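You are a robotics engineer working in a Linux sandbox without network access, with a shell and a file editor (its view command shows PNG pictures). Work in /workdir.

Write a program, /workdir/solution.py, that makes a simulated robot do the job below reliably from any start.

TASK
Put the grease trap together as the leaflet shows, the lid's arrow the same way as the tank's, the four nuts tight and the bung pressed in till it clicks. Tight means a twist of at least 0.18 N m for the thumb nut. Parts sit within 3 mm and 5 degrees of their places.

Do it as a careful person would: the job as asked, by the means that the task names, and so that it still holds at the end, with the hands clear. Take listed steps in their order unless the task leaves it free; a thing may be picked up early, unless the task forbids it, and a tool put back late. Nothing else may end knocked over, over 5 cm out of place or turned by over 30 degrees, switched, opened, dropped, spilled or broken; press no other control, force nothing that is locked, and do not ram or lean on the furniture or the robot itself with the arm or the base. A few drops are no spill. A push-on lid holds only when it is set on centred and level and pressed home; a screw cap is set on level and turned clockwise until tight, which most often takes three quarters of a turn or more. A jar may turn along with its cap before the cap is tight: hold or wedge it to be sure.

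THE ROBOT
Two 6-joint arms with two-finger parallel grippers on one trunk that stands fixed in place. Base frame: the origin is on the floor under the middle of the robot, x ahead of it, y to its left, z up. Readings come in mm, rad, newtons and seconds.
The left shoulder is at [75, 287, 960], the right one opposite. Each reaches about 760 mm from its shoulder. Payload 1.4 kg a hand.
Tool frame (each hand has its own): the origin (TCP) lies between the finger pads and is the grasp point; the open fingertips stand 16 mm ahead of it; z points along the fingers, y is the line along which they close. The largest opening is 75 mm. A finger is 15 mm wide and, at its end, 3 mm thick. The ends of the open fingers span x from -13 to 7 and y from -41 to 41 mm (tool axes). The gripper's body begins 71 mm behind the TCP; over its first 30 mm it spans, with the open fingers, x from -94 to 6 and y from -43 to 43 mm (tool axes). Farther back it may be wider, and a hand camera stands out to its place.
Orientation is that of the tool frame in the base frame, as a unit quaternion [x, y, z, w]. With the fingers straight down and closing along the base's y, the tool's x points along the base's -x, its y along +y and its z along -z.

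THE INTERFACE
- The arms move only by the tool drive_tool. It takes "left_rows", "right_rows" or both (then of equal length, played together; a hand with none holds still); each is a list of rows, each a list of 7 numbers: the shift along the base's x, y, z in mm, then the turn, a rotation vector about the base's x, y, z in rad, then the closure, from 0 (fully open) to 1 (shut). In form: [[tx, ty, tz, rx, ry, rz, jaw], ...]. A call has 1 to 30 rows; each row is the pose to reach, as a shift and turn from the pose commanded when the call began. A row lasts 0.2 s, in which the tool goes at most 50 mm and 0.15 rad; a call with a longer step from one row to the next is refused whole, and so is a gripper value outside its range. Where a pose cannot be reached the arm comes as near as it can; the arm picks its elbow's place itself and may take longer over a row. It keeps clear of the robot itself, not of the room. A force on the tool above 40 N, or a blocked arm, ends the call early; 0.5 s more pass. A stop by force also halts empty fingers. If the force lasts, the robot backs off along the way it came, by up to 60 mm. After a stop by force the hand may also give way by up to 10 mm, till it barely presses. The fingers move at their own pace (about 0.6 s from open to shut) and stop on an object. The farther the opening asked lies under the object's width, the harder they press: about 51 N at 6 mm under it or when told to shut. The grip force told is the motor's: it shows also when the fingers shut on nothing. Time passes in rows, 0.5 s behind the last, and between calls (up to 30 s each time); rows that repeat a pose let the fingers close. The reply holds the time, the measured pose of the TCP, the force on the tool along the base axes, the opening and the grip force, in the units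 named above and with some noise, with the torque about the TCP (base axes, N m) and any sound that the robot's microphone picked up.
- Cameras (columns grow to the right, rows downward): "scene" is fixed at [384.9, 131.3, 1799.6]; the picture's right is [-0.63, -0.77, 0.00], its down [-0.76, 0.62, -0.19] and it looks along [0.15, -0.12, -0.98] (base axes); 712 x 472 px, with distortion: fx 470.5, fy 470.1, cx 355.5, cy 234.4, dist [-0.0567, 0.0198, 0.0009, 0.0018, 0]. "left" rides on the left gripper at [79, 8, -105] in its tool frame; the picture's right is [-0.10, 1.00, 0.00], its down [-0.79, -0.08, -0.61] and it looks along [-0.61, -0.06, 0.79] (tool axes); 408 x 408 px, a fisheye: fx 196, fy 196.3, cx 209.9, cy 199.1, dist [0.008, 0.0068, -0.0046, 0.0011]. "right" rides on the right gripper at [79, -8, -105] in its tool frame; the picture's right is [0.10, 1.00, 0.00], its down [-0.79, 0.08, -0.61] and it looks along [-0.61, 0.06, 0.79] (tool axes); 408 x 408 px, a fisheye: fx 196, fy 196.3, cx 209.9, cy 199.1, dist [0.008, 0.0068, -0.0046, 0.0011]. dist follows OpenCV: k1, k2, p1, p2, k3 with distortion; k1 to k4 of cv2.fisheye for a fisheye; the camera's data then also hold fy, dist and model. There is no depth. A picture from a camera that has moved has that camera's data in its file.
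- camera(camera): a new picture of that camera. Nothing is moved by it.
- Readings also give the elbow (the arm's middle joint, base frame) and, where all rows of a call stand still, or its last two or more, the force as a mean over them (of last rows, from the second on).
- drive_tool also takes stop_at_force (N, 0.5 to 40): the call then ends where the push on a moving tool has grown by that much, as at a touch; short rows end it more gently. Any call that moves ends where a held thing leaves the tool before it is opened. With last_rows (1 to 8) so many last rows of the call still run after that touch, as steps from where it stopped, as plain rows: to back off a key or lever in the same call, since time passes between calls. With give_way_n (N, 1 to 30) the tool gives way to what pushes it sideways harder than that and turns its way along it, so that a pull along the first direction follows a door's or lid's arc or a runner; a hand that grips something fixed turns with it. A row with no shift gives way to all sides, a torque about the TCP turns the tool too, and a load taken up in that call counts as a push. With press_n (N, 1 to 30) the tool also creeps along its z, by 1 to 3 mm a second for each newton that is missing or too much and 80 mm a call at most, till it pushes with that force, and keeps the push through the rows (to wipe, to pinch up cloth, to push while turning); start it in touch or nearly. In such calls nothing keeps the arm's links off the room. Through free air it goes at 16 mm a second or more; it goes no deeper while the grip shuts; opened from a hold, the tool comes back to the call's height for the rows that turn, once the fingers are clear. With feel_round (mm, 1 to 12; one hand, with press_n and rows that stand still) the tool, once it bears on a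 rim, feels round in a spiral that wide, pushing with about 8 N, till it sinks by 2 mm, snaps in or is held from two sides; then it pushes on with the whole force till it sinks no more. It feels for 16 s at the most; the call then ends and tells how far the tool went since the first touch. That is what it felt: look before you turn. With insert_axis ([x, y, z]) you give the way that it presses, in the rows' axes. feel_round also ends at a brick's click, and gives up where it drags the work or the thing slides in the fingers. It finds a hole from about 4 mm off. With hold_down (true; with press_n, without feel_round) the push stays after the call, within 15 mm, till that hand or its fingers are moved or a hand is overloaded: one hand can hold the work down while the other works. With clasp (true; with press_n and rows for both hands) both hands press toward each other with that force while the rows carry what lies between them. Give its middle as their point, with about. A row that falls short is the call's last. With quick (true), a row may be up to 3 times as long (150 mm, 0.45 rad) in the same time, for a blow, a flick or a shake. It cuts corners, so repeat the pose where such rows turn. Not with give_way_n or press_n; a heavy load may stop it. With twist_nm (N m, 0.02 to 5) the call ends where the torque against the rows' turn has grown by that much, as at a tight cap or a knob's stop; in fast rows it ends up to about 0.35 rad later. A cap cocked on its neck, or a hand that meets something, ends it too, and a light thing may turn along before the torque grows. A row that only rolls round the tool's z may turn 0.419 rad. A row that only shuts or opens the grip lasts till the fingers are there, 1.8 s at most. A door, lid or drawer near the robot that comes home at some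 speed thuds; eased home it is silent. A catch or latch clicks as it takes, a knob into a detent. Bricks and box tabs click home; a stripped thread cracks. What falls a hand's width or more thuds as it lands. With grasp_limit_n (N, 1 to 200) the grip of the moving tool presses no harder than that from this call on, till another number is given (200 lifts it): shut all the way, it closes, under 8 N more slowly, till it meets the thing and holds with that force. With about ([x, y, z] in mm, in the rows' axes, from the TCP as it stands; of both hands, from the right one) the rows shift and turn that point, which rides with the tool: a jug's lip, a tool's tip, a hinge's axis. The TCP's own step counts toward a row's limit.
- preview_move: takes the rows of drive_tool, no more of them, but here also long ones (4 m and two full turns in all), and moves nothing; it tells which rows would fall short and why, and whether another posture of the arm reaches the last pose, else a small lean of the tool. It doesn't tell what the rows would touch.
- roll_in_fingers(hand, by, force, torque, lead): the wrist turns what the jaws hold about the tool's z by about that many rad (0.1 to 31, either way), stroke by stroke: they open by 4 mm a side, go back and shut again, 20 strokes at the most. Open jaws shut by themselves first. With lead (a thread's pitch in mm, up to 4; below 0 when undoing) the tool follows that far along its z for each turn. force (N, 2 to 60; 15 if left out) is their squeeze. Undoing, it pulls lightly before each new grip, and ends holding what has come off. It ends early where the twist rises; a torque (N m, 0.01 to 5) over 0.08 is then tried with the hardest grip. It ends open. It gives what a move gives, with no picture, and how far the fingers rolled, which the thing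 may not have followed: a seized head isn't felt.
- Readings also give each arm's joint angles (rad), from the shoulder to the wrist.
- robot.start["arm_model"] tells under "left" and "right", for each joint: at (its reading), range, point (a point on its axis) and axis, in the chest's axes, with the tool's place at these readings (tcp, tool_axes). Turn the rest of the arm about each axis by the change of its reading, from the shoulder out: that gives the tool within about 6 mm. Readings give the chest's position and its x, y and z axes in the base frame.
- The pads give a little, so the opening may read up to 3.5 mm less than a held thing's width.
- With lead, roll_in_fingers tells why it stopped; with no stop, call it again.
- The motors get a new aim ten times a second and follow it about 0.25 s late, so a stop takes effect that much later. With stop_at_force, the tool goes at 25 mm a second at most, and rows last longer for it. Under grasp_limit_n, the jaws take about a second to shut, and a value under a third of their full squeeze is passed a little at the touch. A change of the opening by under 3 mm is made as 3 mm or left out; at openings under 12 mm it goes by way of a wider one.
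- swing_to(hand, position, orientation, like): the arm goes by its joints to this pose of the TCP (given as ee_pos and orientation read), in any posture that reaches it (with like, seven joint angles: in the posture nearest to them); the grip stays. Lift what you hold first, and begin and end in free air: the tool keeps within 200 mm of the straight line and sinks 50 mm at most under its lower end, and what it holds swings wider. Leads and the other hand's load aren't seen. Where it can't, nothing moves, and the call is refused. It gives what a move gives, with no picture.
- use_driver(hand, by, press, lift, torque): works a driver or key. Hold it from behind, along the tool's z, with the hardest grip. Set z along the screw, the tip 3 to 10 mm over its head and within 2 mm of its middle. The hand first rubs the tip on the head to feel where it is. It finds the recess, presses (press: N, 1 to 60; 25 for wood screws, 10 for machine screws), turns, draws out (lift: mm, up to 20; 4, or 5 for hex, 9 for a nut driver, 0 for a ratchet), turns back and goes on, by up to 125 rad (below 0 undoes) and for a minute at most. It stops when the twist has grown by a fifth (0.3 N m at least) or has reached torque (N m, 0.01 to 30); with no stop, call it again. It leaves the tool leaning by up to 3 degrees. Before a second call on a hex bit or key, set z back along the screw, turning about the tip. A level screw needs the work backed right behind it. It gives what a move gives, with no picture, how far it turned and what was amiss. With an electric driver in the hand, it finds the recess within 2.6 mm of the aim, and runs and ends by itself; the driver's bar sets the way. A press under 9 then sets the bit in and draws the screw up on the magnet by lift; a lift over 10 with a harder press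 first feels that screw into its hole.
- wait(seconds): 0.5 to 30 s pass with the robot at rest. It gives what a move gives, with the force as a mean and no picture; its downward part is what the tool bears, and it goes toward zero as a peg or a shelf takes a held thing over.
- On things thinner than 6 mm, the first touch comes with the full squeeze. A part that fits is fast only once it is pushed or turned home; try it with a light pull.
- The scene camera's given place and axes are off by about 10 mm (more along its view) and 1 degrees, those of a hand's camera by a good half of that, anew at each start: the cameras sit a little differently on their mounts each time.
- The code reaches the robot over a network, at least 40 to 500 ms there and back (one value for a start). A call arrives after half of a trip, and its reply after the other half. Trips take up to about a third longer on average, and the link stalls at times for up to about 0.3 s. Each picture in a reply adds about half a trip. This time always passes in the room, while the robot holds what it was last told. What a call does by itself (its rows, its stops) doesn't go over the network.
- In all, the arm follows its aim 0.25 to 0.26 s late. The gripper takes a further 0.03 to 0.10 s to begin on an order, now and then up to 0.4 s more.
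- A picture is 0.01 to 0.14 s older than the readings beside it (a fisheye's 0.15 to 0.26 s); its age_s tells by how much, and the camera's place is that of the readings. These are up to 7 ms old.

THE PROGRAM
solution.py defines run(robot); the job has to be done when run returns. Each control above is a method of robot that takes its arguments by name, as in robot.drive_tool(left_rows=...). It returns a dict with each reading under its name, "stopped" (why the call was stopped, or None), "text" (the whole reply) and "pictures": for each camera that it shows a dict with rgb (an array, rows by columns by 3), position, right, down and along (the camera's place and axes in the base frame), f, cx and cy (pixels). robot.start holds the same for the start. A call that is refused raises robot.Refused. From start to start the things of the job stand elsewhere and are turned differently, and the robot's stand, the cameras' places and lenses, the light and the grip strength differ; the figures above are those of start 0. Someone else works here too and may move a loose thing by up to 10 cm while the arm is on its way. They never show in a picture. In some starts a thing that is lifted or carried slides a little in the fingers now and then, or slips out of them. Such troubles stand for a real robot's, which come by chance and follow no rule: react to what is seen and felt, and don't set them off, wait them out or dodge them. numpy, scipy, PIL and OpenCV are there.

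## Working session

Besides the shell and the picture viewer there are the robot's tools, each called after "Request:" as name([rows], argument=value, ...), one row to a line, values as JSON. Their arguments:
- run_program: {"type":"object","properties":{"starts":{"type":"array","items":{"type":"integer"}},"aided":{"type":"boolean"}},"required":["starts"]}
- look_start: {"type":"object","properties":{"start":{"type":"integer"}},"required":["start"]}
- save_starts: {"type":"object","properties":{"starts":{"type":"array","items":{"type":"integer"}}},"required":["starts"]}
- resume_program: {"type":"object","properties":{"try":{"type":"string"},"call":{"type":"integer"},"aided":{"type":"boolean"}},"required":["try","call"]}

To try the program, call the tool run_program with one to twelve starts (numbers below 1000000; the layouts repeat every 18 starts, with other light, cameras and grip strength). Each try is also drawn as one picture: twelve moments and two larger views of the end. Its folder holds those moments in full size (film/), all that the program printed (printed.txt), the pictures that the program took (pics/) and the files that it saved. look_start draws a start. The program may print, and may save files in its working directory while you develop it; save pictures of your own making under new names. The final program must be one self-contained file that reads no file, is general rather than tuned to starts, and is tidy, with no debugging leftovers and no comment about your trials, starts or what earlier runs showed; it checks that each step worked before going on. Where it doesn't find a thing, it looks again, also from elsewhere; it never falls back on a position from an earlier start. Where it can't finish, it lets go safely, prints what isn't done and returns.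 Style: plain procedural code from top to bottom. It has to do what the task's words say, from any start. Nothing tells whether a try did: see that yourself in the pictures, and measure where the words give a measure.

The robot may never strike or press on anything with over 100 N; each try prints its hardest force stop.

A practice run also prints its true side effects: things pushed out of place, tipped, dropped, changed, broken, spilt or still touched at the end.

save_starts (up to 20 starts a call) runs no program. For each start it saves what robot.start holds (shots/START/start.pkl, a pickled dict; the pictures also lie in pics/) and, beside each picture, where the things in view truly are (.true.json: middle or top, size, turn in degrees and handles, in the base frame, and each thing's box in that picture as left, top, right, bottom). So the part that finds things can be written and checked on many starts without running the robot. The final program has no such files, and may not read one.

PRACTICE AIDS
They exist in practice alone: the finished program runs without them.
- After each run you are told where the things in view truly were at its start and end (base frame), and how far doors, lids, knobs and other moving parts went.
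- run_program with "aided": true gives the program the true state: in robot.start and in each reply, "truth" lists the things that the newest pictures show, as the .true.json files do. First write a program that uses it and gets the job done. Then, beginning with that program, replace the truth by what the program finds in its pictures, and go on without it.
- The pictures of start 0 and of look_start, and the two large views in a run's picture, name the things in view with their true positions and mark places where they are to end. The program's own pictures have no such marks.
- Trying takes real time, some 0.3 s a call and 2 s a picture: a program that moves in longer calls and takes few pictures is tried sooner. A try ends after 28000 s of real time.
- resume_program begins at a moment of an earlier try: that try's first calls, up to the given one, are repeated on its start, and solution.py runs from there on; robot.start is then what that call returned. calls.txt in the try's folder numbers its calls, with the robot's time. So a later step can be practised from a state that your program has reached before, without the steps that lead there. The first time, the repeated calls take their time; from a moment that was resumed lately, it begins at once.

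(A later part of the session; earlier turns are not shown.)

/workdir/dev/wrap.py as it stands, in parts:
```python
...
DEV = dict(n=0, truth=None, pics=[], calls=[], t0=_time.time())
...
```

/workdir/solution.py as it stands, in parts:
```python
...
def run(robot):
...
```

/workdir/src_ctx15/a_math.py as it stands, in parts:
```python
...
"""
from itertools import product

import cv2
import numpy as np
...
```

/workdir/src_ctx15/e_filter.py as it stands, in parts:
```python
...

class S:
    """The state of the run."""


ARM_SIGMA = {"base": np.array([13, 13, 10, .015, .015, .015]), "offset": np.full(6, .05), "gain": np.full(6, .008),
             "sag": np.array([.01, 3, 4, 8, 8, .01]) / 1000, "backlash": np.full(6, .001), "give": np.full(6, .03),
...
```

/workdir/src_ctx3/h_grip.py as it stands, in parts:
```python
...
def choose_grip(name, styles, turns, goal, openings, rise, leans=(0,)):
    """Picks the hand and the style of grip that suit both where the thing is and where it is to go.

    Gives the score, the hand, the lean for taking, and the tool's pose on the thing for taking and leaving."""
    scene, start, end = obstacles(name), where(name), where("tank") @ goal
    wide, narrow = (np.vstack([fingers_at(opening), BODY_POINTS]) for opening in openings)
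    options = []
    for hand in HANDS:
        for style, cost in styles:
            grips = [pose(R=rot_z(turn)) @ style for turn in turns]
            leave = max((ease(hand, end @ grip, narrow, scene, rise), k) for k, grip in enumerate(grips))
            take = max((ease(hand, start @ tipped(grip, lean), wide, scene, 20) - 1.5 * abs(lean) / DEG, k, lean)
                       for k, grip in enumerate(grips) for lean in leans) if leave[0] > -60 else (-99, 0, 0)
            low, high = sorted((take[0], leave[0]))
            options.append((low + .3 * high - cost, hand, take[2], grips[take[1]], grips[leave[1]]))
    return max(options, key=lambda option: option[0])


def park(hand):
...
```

```bash
cd /workdir && sed -n 1800,2192p solution.py
```

```text
    """If no hand can work at far stud k, draws that end of the tank toward the robot."""
    for _ in range(3):
        stud = apply(where("tank"), (*STUDS[k], 0))
        far = min(np.linalg.norm((stud - apply(base_error(hand, S.x), shoulder(hand)))[:2]) for hand in HANDS)
        if far < 606:
            return
        S.first_axes.setdefault(k, where("tank")[:3, :3])
        swing_tank(3 - k, -np.sign(STUDS[k][0]) * ((far - 585) / 230 + DEG))
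    raise Trouble("a far stud stays out of reach")


def push_back(k):
    """Slides the end of the tank that was drawn near back to where it stood."""
    for _ in range(3 if S.setbacks < 4 else 0):
        turn = turn_left_to(S.first_axes[k]) if k in S.first_axes else 0
        if abs(turn) < 7 * DEG:
            return
        swing_tank(3 - k, turn)
    print("The tank may not be quite back where it stood.")


# ---------------------------------------------------------------- the steps of the leaflet

def fit_plate(name):
    """Sets the plate's near corner into its slot, then the far one, and slides it down, rocking it if it jams."""
    def corner_at(y, z, slant):
        return pose((SLOT_X[name], y, z), rot_x(slant * DEG)) @ pose((0, HALF_PLATE, 0))

    goal = GOAL[name]
    styles = [(grip_at((0, y, PLATE_HEIGHT[name] - depth), tilt * DEG, 90 * DEG), .05 * tilt - .15 * y - .4 * depth)
              for tilt in range(16, 77, 4) for y in (0, -15, -30, -42, -50) for depth in (15, 21)]
    hand = take(name, styles, goal, 105)
    near, far = (0, -60, 0), (0, 60, 0)
    show_plate(hand, name)
    if not holds_well(hand, name):
        grip_anew(hand, name)
        raise Trouble(f"the {name} had shifted in the fingers")
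    carry(hand, name, corner_at(-55, FLANGE_TOP + 28, 10))
    line_up(hand, name, corner_at(-55, FLANGE_TOP + 6, 10), .8, .012)
    guide(hand, name, [corner_at(-56, RIB_TOP, 10)], 4)
    jiggle(hand, name, corner_at(-56, RIB_TOP - 2, 10), near, 2, 2, rows=14, push=(0, -1, 0))
    guide(hand, name, [corner_at(-60, RIB_TOP - 10, 10), corner_at(-61, RIB_TOP - 10, 4.5)], 4, near, (0, -2, -1))
    jiggle(hand, name, corner_at(-61, RIB_TOP - 10, 3), far, 1.5, 2, rows=14, push=(0, -2, 0))
    guide(hand, name, [corner_at(-61, RIB_TOP - 14, 0), corner_at(-61, RIB_TOP - 23, 0)], 4)
    watch(hand)
    corners = apply(inverse(where("tank") @ goal) @ where(name), [near, far])
    if abs(corners[:, 0]).max() > 3.3 or corners[:, 2].max() > 80:
        raise Trouble(f"the {name} does not enter its slot")
    short = stop_short(name, tool_for(name, goal), obstacles(name))
    for force in (0, 2, 3, 4):
        middle, drop = where(name) @ pose((0, 0, 25)), short - off(name, goal)[1]
        rocks = force * DEG * np.sin(np.arange(1, 17 if force else 9) * np.pi / 4)
        poses = [raised(middle @ pose(R=rot_x(rock)) @ inverse(middle) @ where(hand), drop * min(k / 8, 1))
                 for k, rock in enumerate(rocks, 1)]
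        drive(hand, pressing(hand, poses, -force * UP, middle[:3, 3]))
        watch(hand)
        if off(name, goal)[1] < short + 5:
            break
    if off(name, goal)[1] > short + 22:
        raise Trouble(f"the {name} does not slide down its slot")
    leave_thing(hand, name)
    check_inside(hand, name, goal, (.5, .7, 2 + short / 3, .5 * DEG, .5 * DEG, .4 * DEG))


def leave_strainer(hand, name, level):
    """Lowers the strainer as far as the hand can go, centres it in its chamber and lets it slide to the floor."""
    short, middle = max(stop_short(name, tool_for(name, GOAL[name]), obstacles(name)), 4), (0, 0, 30)
    guide(hand, name, [raised(GOAL[name], short)], 8)
    for _ in range(5):
        watch(hand, load=False)
        if off(name, GOAL[name])[1] > short + 14:
            raise Trouble("the strainer does not go down into the tank")
        aim = tool_for(name, raised(GOAL[name], short))
        if miss(hand, aim, apply(local_pose(name), middle))[0] < level:
            break
        settle(hand, aim, .7 * level, 2, .012, apply(local_pose(name), middle), 2)
    set_jaws(hand, S.jaws[name][2])
    leave_thing(hand, name)
    check_inside(hand, name, GOAL[name], (2.2, 2.2, 1.5, .5 * DEG, .5 * DEG, 1 * DEG), level=8)
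    put(name, "tank", where("tank") @ GOAL[name], (2.2, 2.2, .2, .1 * DEG, .1 * DEG, 1 * DEG))
    if not see(S.picture, name):
        raise Trouble("the strainer does not stand on the tank's floor")


def fit_strainer(name):
    """Takes the strainer by its rim and lowers it into the inlet's chamber."""
    goal = GOAL[name]
    hand = take(name, [(grip_at((0, 0, 81), tilt * DEG), .05 * tilt) for tilt in range(0, 56, 5)], goal, 105)
    carry(hand, name, raised(goal, 122))
    line_up(hand, name, raised(goal, 104), 1, .015)
    guide(hand, name, [raised(goal, 55)], 8)
    watch(hand)
    if off(name, goal)[1] > 69:
        raise Trouble("the strainer does not go into the tank")
    leave_strainer(hand, name, 1.5)


def centre_strainer(name):
    """Unless the strainer has landed right in the middle of its chamber, sets it there by its handle."""
    if S.setbacks == 0 and off(name, GOAL[name])[0] < 1.2:
        return
    S.jaws[name] = JAWS_ON_HANDLE
    styles = [(grip_at((0, 0, 83), tilt * DEG, 90 * DEG), .05 * tilt) for tilt in range(0, 56, 5)]
    hand = take(name, styles, GOAL[name], 30)
    if off(name, GOAL[name])[0] > 10:
        carry(hand, name, raised(GOAL[name], 122))
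    leave_strainer(hand, name, .9)
    if off(name, GOAL[name])[0] > 1.4 + .15 * S.setbacks:
        raise Trouble("the strainer stands aside of its place")


def fit_pipe(name):
    """Lowers the pipe into the outlet's chamber and works it onto the spigot."""
    goal = GOAL[name]
    styles = [(grip_at((0, 0, z), tilt * DEG), .05 * tilt + .4 * (z - 60))
              for tilt in range(0, 56, 5) for z in (60, 66, 72)]
    hand = take(name, styles, goal, 105)
    carry(hand, name, raised(goal, 120))
    watch(hand)
    guide(hand, name, [raised(goal, 105), raised(goal, 45)], 8)
    line_up(hand, name, raised(goal, 26), .5, .02, load=False)
    guide(hand, name, [raised(goal, 12)], 4)
    for k in range(5):
        watch(hand, load=False)
        if off(name, goal)[1] < 16.5:
            break
        jiggle(hand, name, raised(goal, 16), (0, 0, 0), 2, 1.5 + .6 * k, rows=20)
    else:
        raise Trouble("the pipe does not go onto its spigot")
    guide(hand, name, [raised(goal, -3)], 4)
    drive(hand, pressing(hand, [tool_for(name, goal)] * 2, -4 * UP, where(name)[:3, 3]))
    watch(hand, load=False)
    leave_thing(hand, name)
    check_seat(hand, name, goal, level=5)


def stud_depths():
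    """How far each stud has entered the lid."""
    return STUD_TOP - apply(inverse(where("tank")) @ where("lid"), np.c_[STUDS, np.zeros(4)])[:, 2]


def thread_lid(hand):
    """Works the slanted lid onto one stud, then onto its neighbour, then onto the other two."""
    def slanted(spot, pitch, roll):
        return pose(np.add(spot, STUD_TOP * UP), rot_y(pitch * DEG) @ rot_x(roll * DEG)) @ pose(np.negative(spot))

    stages = [((*STUDS[0], 0), -1.5, -3, 2, 0), ((*STUDS[1], 0), -1.5, -4, 2, .005), ((0, -74, 0), 0, -2.5, 3, .005)]
    place = raised(slanted(*stages[0][:3]), 4)
    move(hand, tool_for("lid", place), 7)
    watch(hand)
    settle(hand, tool_for("lid", place), .8, 2, .012, apply(local_pose("lid"), stages[0][0]))
    failures = [0, 0, 0]
    while max(failures) < 5:
        depth = stud_depths()
        if depth.min() > 3.5:
            return
        k = 0 if depth[0] < 3 else 1 if depth[1] < 3 else 2
        spot, pitch, roll, force, turn = stages[k]
        stray = pose(np.r_[RANDOM.normal(0, 1, 2) * min(failures[k], 1), 0])
        jiggle(hand, "lid", stray @ slanted(spot, pitch, roll), spot, force, 2.5 + .4 * failures[k], turn)
        failures[k] += 1
        watch(hand)
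    raise Trouble("the lid does not go over the studs")


def fit_lid(name):
    draw_near(0)
    goal = GOAL[name]
    styles = [(grip_at((-.5 * tilt * np.cos(bearing), 0, 16), tilt * DEG, bearing), .15 * tilt)
              for tilt in range(0, 51, 5) for bearing in BOTH_WAYS]
    hand = take(name, styles, goal, 30)
    carry(hand, name, pose((0, -65, STUD_TOP + 16)))
    watch(hand)
    move(hand, leaned_into_reach(hand, tool_for(name, pose((0, 0, STUD_TOP + 14)))), 10)
    thread_lid(hand)
    for _ in range(4):
        jiggle(hand, name, goal, (0, 0, 0), 4, 1, rows=10)
        watch(hand)
        if stud_depths().min() > 15.5:
            break
    if stud_depths().min() < 12:
        raise Trouble("the lid does not come down on the tank")
    leave_thing(hand, name)
    check_seat(hand, name, goal, level=3, height=3)
    put(name, "tank", where("tank") @ goal, np.zeros(6))
    S.closed = True


def stroke_range(hand, name):
    """The tilt and the first and last bearing of the widest clockwise stroke round a nut on its stud."""
    centre, scene = raised(where(name), -nut_gap(name))[:3, 3], obstacles(name)
    bearings = heading(centre - shoulder(hand)) + np.arange(-70, 71, 5) * DEG
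    options = [(-999, 0, 0, 0)]
    for tilt in np.arange(10, 46, 5) * DEG:
        first = None
        for bearing in bearings:
            tool = pose(centre) @ grip_at((0, 0, 11.5), tilt, bearing)
            reach = min(reach_margin(hand, tool), reach_margin(hand, raised(tool, 20)))
            free = reach > -2 and hand_room(tool, 40, scene) > 2
            first = None if not free else bearing if first is None else first
            if free:
                options.append((bearing - first - .6 * tilt - 6 * max(tilt - 40 * DEG, 0), tilt, bearing, first))
    _, tilt, first, last = max(options)
    if first - last < 20 * DEG:
        raise Trouble(f"the {hand} hand has no room to turn the nut")
    return tilt, first, last


def nut_gap(name):
    """How high a nut stands above the lid."""
    return local_pose(name)[2, 3] - FLANGE_TOP - LID_THICKNESS


def twist(hand):
    """The clockwise torque (N m) at the pads: the mean of the reading and of what the last two joints' lag tells."""
    tool, points, axes = arm_chain(hand, S.q[hand])
    spoke = apply(tool, PAD) - points[5]
    share = axes[4:] @ spoke / abs(spoke[2])
    by_lag = (share * trailing(hand)[4:] - abs(share) * FRICTION[4:]) @ STIFFNESS[4:]
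    return (by_lag + S.reply[hand + "_wrist_torque"][2] - FRICTION[5] * STIFFNESS[5]) / 2


def stroke(start, end, step):
    """The bearings of a stroke's rows, with a gentle start and stop."""
    count = int(abs(end - start) / step) + 1
    return start + (end - start) * np.r_[np.arange(count) + .5, count] / count


def screw_down(hand, name):
    """Runs the nut down with light, quick strokes, then tightens it with firm ones, shorter once it resists."""
    def tool_at(bearing):
        return pose(where(name)[:3, 3]) @ grip_at((0, 0, 11.5), tilt, bearing)

    tilt, first, last = stroke_range(hand, name)
    travel(hand, raised(tool_at(first), 22), 40)
    watch(hand, name)
    move(hand, tool_at(first), 8)
    turned, firm, resisted = 0, False, []
    while turned < 12 * 2 * np.pi and len(resisted) < 8:
        loosen(name, (0, 0, .4, 0, 0, 0))
        shown = watch(hand, name)[name]
        settle(hand, tool_at(first), 2, 2, .04, PAD, 2)
        firm = firm or nut_gap(name) < .4
        end = max(last, first - (RANDOM.uniform(25, 45) if resisted else 75 if firm else 180) * DEG)
        poses = [tool_at(bearing) for bearing in stroke(first, end, .1 if firm else .3)]
        commands = pressing(hand, poses, -2 * UP, where(name)[:3, 3])
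        drive(hand, [arm_joints(hand, S.aim[hand])[0]] + commands, [1] * (len(poses) + 1),
              quick=True, grasp_limit_n=40 if firm else 10)
        turned, torque = turned + first - end, twist(hand)
        if not in_fingers(hand, name):
            if not shown:
                put(name, hand, where(name))
            raise Trouble("the nut is not in the fingers")
        if firm and torque > .15:
            resisted.append(torque)
        if len(resisted) > 2 and max(resisted) > .22:
            print(f"{name}: tightened with {max(resisted):.2f} N m")
            return let_go(hand, 40, 30)
        firm = firm or torque > .1 and nut_gap(name) < 3.5
        if nut_gap(name) > .5:
            S.base[name] = raised(S.base[name], -THREAD_PITCH * (first - end) / (2 * np.pi))
        poses = [tool_at(bearing) for bearing in stroke(end, first, .33)]
        commands = [wanted_joints(hand, tool_at(end))] + commands_along(hand, poses)
        drive(hand, commands, [closure(40)] * len(commands), quick=True)
    raise Trouble("the nut does not get tight")


def nut_on(k):
    stud = pose((*STUDS[k], 0))
    return next((nut for nut in NUTS if S.parent[nut] == "tank" and off(nut, stud)[0] < 8), None)


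def nut_styles(name):
    """The grips for a nut; close to the robot's trunk, the fingers may also be tilted back."""
    tilts = [0, 10, 20, 25, 30, 35, 40, 45] + ([-10, -20] if where(name)[0, 3] < 240 else [])
    return [(grip_above(4, tilt * DEG), .1 * abs(tilt) + max(tilt - 40, 0)) for tilt in tilts]


def set_nut(k):
    """Takes the handiest free nut and works it onto stud k."""
    stud = pose((*STUDS[k], STUD_TOP))
    free = [nut for nut in NUTS if S.parent[nut] in HANDS] or sorted({*NUTS} - {*map(nut_on, range(4))})
    name = max(free, key=lambda nut: len(free) == 1 or choose_grip(nut, nut_styles(nut), raised(stud, -7), 25)[0])
    hand = take(name, nut_styles(name), raised(stud, -7), 25)
    carry(hand, name, raised(stud, 22))
    line_up(hand, name, raised(stud, 4), .6, .02)
    for n in range(5):
        depth = min(off(name, stud)[1], 0) - 1.5
        jiggle(hand, name, raised(stud, depth), (0, 0, 0), 1.5, 2 + .4 * n, rows=20)
        watch(hand)
        level, above, _ = off(name, stud)
        if above < -4 or level > 5:
            break
    if not -11 < above < -4 or level > 5:
        raise Trouble("the nut does not find its stud")
    leave_thing(hand, name, 22)
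    put(name, "tank", where("tank") @ raised(stud, above), (.6, .6, 1.2, .7 * DEG, .7 * DEG, .7 * DEG))
    check_seat(hand, name, raised(stud, -7), level=4)


def fit_nut(k):
    if k < 2:
        draw_near(k)
    if not nut_on(k):
        set_nut(k)
    screw_down(S.working, nut_on(k))


def press_home(hand, name, place):
    """Presses the bung down harder and harder while it sinks; tells whether it has snapped in."""
    heights = []
    for force in (1, 5, 9, 12, 14, 16, 18, 20, 22, 24):
        drive(hand, pressing(hand, [tool_for(name, raised(place, 1))] * 2, -force * UP, where(name)[:3, 3]))
        if S.reply.get("heard"):
            return True
        watch(hand, load=False)
        heights.append(off(name, place)[1])
        if force > 13 and heights[1] - heights[-1] < 1.2:
            break
    return heights[1] - heights[-1] > 4.2


def fit_bung(name):
    """Sets the bung on its hole and presses it in; if it does not give, tries again a little aside."""
    goal = GOAL[name]
    styles = [(grip_above(13, tilt * DEG), .15 * tilt) for tilt in range(0, 41, 5)]
    hand = take(name, styles, goal, 30)
    carry(hand, name, raised(goal, 32))
    for k in range(7):
        place = goal @ pose(rot_z(2.5 * k) @ (2.4 * min(k, 1), 0, 0))
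        line_up(hand, name, raised(place, 10), .5, .02)
        if press_home(hand, name, place):
            break
        move(hand, raised(where(hand), 9), 4)
    else:
        raise Trouble("the bung does not click in")
    leave_thing(hand, name, 25)
    put(name, "tank", where("tank") @ goal, (1, 1, 1.5, 1 * DEG, 1 * DEG, 1 * DEG))
    check_seat(hand, name, goal, level=4)


# ---------------------------------------------------------------- the job

def find_kit(picture):
    """Finds the board; if the arms hide it, they make way and the scene camera looks again."""
    if find_board(picture):
        return
    for hand in HANDS:
        bearing = SIDE[hand] * 1.2
        tool = pose(shoulder(hand) + rot_z(bearing) @ (230, 0, 120), tool_axes(bearing, 0))
        drive(hand, commands_along(hand, line(where(hand), raised(where(hand), 70), 25)))
        drive(hand, commands_along(hand, arc(hand, where(hand), tool, 25)))
        if find_board(snapshot("scene")):
            return
    raise Trouble("the parts board is not to be seen")


def attempt(what, step, argument):
    """Does a step; after trouble it makes things safe and begins the step again."""
    for setbacks in range(8):
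        S.setbacks = setbacks
        try:
            step(argument)
            return True
        except Trouble as trouble:
            print(f"{what}: {trouble}")
        try:
            recover()
        except Trouble as trouble:
            print(f"{what}: {trouble}")
    return False


def finish(hand):
    """Sets down whatever is still held and takes the hand away."""
    if held_by(hand):
        set_back(hand, held_by(hand))
    park(hand)


def run(robot):
    steps = [("finding the kit", find_kit, begin(robot)), ("bringing the tank within reach", draw_near, 0),
             *[(name, fit_plate, name) for name in SLOT_X],
             ("strainer", fit_strainer, "strainer"), ("centring the strainer", centre_strainer, "strainer"),
             ("pipe", fit_pipe, "pipe"), ("lid", fit_lid, "lid"),
             ("far left nut", fit_nut, 0), ("sliding the tank's left end back", push_back, 0),
             ("far right nut", fit_nut, 1), ("sliding the tank's right end back", push_back, 1),
             ("near right nut", fit_nut, 2), ("near left nut", fit_nut, 3), ("bung", fit_bung, "bung")]
    while steps and attempt(*steps[0]):
        steps.pop(0)
    if S.working:
        attempt("clearing the hands", finish, S.working)
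    print("Not done: " + ", ".join(step[0] for step in steps) if steps else "The grease trap is put together.")
```

```bash
cd /workdir && grep -n -A3 "plan = max" src/h_grip.py; tail -n 5 src/g_survey.py | cat -A | cut -c1-80; grep -n -B4 "finding a thing that is not" src/*.py | cut -c1-140; grep -n "vars(S)\|S.__dict__\|setattr" dev/wrap.py dev/full.py; cat dev/wrap.py | head -70
```

```text
94:    plan = max(options, key=lambda option: option[0])
95-    log("plan", name, float(plan[0]), plan[1], "lean %.1f" % (plan[2][2, 1] / DEG), apply(plan[2], PAD), np.arccos(-plan[3][2, 2]) / DEG, "take reach/room", round(reach_margin(plan[1], start @ plan[2])), round(hand_room(start @ plan[2], opening_for(name), scene), 1), "short", stop_short(name, end @ plan[3], scene), "leave reach/room", [round(reach_margin(plan[1], raised(end @ plan[3], h))) for h in (0, rise)], round(hand_room(end @ plan[3], S.jaws[name][2], scene), 1))  #dev
96-    return plan
97-
        if name != "tank":$
            find(picture, "tank")$
        if see(picture, name, least=GOOD_MATCH - .1 * (name in SLOT_X)) or searc
            return$
    raise Trouble(f"the {name} is not to be seen")$
src/g_survey.py-80-    return True
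src/g_survey.py-81-
src/g_survey.py-82-
src/g_survey.py-83-
src/g_survey.py:84:# ---------------------------------------------------------------- finding a thing that is not where it was
dev/wrap.py:7:def _state(): return _copy.deepcopy({k: v for k, v in vars(S).items() if not k.startswith('__') and k not in ('robot', 'picture', 'reply')})
dev/wrap.py:58:    for k, v in _pk.loads(_zl.decompress(_b64.b64decode(RESUME[1]))).items(): setattr(S, k, v)


# ================================================================ development harness (not in the final program)
import pickle as _pk, time as _time, copy as _copy, traceback as _tb, base64 as _b64, zlib as _zl
np.set_printoptions(precision=1, suppress=True, linewidth=220)
DEV = dict(n=0, truth=None, pics=[], calls=[], t0=_time.time())
def _state(): return _copy.deepcopy({k: v for k, v in vars(S).items() if not k.startswith('__') and k not in ('robot', 'picture', 'reply')})
class _Proxy:
    def __init__(s, r): s.r = r; s.start = r.start; s.Refused = r.Refused
    def __getattr__(s, name):
        f = getattr(s.r, name)
        def call(**k):
            out = f(**k); DEV['n'] += 1
            if out.get('truth') and name == 'camera': DEV['truth'] = out['truth']
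            if name == 'camera':
                DEV['pics'].append(dict(n=DEV['n'], cam=k['camera'], pic={a: b for a, b in out['pictures'][k['camera']].items() if a != 'rgb'}, png=cv2.imencode('.png', out['pictures'][k['camera']]['rgb'])[1], state=_state(), truth=out.get('truth'), fits=[], note=DEV.get('note')))
            else:
                DEV['calls'].append(dict(n=DEV['n'], name=name, k=k, out={a: b for a, b in out.items() if a not in ('pictures', 'truth')}, note=DEV.get('note')))
                for l in out['text'].split('\n'):
                    if not any(l.startswith(p) for p in ('stops so far', 'time_s', 'left_', 'right_', 'chest', 'left joints allow', 'right joints allow')) and l.strip(): log('!!', l[:260])
            return out
        return call
_lines = []
def log(*a):
    s = '[%d] ' % DEV['n'] + ' '.join(('%.2f' % x) if isinstance(x, float) else str(x) for x in a); _lines.append(s)
    open('dev.txt', 'a').write(s + '\n')
_tf0 = try_fit
def try_fit(picture, name, *a, **k):
    fit, seen, H = _tf0(picture, name, *a, **k)
    if DEV['pics']: DEV['pics'][-1]['fits'].append(dict(name=name, seen=seen, **({k: fit[k] for k in ('pose', 'match', 'count', 'matches', 'information', 'score')} | {'uv': fit['samples']['uv']} if fit else {})))
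    return fit, seen, H
_see0 = see
def see(picture, name, *a, **k):
    before = inverse(camera_at(picture['camera'])) @ where(name)
    r = _see0(picture, name, *a, **k)
    f = DEV['pics'][-1]['fits'][-1] if DEV['pics'] and DEV['pics'][-1]['fits'] else {}
    log('  see', picture['camera'], name, r, *((f['count'], float(f['match'])) if 'count' in f else ()), between(before, inverse(camera_at(picture['camera'])) @ where(name)) * [1, 1, 1, 57.3, 57.3, 57.3])
    return r
_TN = dict(tank='tank', screen='screen', baffle='baffle', weir='weir', strainer='strainer', pipe='pipe', lid='lid', bung='bung', nut='nut')
_HH = dict(tank=66, screen=45, baffle=46, weir=36, strainer=46, pipe=40, lid=16, bung=12.5, nut=9)
def truth_of(name):
    key = name.split()[0]; c = [t for t in DEV['truth'] or [] if key in t['name'] and 'leaflet' not in t['name']]
    if not c: return None
    p = apply(where(name), (0, 0, _HH[key]))
    return min(c, key=lambda t: np.linalg.norm(np.array(t['centre']) - p))
def tell(name):
    """truth and belief, both in the tank's frame"""
    t, k = truth_of(name), truth_of('tank') or DEV.get('tank')
    if t is None or k is None: return log('  truth', name, 'not shown')
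    DEV['tank'] = k; W = pose(k['centre'][:2] + [752], rot_z(k['yaw'] * DEG)); M = inverse(where('tank')) @ where(name)
    log('  truth', name, apply(inverse(W), t['centre']) - (0, 0, _HH[name.split()[0]]), 'yaw', t['yaw'] - k['yaw'], 'tilt', t['tilt'], '| belief', apply(M, (0, 0, _HH[name.split()[0]])) - (0, 0, _HH[name.split()[0]]), 'yaw %.1f tilt %.1f' % (heading(M[:3, 0]) / DEG, np.arccos(min(M[2, 2], 1)) / DEG))
def checkpoint(label):
    DEV['note'] = label; log('== ' + label, 't=%.0f real=%.0f' % (S.reply['time_s'], _time.time() - DEV['t0']))
    _pk.dump(_state(), open('ck_%d.pkl' % DEV['n'], 'wb'))
RESUME = None
def resumed(robot):
    if RESUME is None: return False
    for k, v in _pk.loads(_zl.decompress(_b64.b64decode(RESUME[1]))).items(): setattr(S, k, v)
    S.adrift=getattr(S,"adrift",{}); S.robot = robot; DEV["n"] = RESUME[0]; take_reply(robot.wait(seconds=.5)); return True
def _dev_run(main):
    def run(robot):
        robot = _Proxy(robot); DEV['truth'] = robot.start.get('truth')
        try: main(robot)
        except BaseException as e:
            log('EXC', _tb.format_exc()[-1500:]); print('EXC', repr(e))
        log('end real=%.0f' % (_time.time() - DEV['t0']))
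        _pk.dump(dict(pics=DEV['pics'], calls=DEV['calls']), open('log.pkl', 'wb'))
    return run
def rd(hand): 
    r=S.reply;return 'F',np.array(r[hand+'_contact_force']),'T',np.array(r[hand+'_wrist_torque'])*100,'open',r[hand+'_opening'],'grip',r[hand+'_finger_force'],'lag',trailing(hand)*1e3
```

```bash
cd /workdir && python3 - <<'E'
import re
p='src/h_grip.py';s=open(p).read()
a=s.index('    plan = max(options, key=lambda option: option[0])\n');b=s.index('    return plan\n')
dev=s[a:b].split('\n')[1]
s=s[:a]+'    plan = max(options, key=lambda option: option[0])  #dev\n'+dev+'\n    return max(options, key=lambda option: option[0])\n'+s[b+len('    return plan\n'):]
open(p,'w').write(s)
p='src/g_survey.py';s=open(p).read();s=s.replace('    return True\n\n\n\n# ---','    return True\n\n\n# ---');open(p,'w').write(s)
p='src/e_filter.py';s=open(p).read();assert 'class S:\n    """The state of the run."""\n\n\n' in s
s=s.replace('class S:\n    """The state of the run."""\n\n\n','S = SimpleNamespace()  # the state of the run\n');open(p,'w').write(s)
p='src/a_math.py';s=open(p).read();s=s.replace('from itertools import product\n','from itertools import product\nfrom types import SimpleNamespace\n');open(p,'w').write(s)
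E
python3 build.py final && python3 - <<'E'
import re
s=open('/workdir/solution.py').read()
print('triple blanks',len(re.findall(r'\n\n\n\n',s)),'trailing ws',len(re.findall(r' \n',s)), 'log' , re.findall(r'\b(?:log|tell|checkpoint|DEV)\(.*',s))
import sys;sys.path.insert(0,'/workdir');import solution;print('import ok')
E
python3 chk.py | grep -v "unused local" | head; grep -n -A8 "what is known" solution.py | cut -c1-130; cp solution.py final_v1.py; md5sum solution.py
```

```text
triple blanks 0 trailing ws 0 log ['log(.4 + odds) * samples["weight"][:, None], ((0, 0), (1, 1)), constant_values=-.5)', 'log(.4 + odds.sum(1)) @ samples["weight"] - .5 * away @ prior @ away}', 'log(cv2.GaussianBlur(picture["rgb"], (0, 0), .7).astype(np.float32) + 12), 2, 0)']
import ok
unused globals ['SIEVE', 'run', 'solid_table']
S never set set() S never read set()
lines 2188 longest 120 >125: 0
571:# ---------------------------------------------------------------- what is known, and how well
572-
573-S = SimpleNamespace()  # the state of the run
574-ARM_SIGMA = {"base": np.array([13, 13, 10, .015, .015, .015]), "offset": np.full(6, .05), "gain": np.full(6, .008),
575-             "sag": np.array([.01, 3, 4, 8, 8, .01]) / 1000, "backlash": np.full(6, .001), "give": np.full(6, .03),
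576-             "play": np.array([1.3, 1.2, 1.3, 2, 2.5, 2.5]) / 1000, "tool": np.array([1, 1, 2, .008, .008, .001]),
577-             "mount": np.array([4, 4, 8.5, .008, .008, .008])}
578-JOINT_ERRORS = ("offset", "gain", "sag", "backlash", "give", "play")
579-MIDDLE_JOINTS = np.array([0, .6, 1.3, .7, 1.57, 0])
c574de5cdd90b2bbe16a7f82d99252a7  solution.py
```

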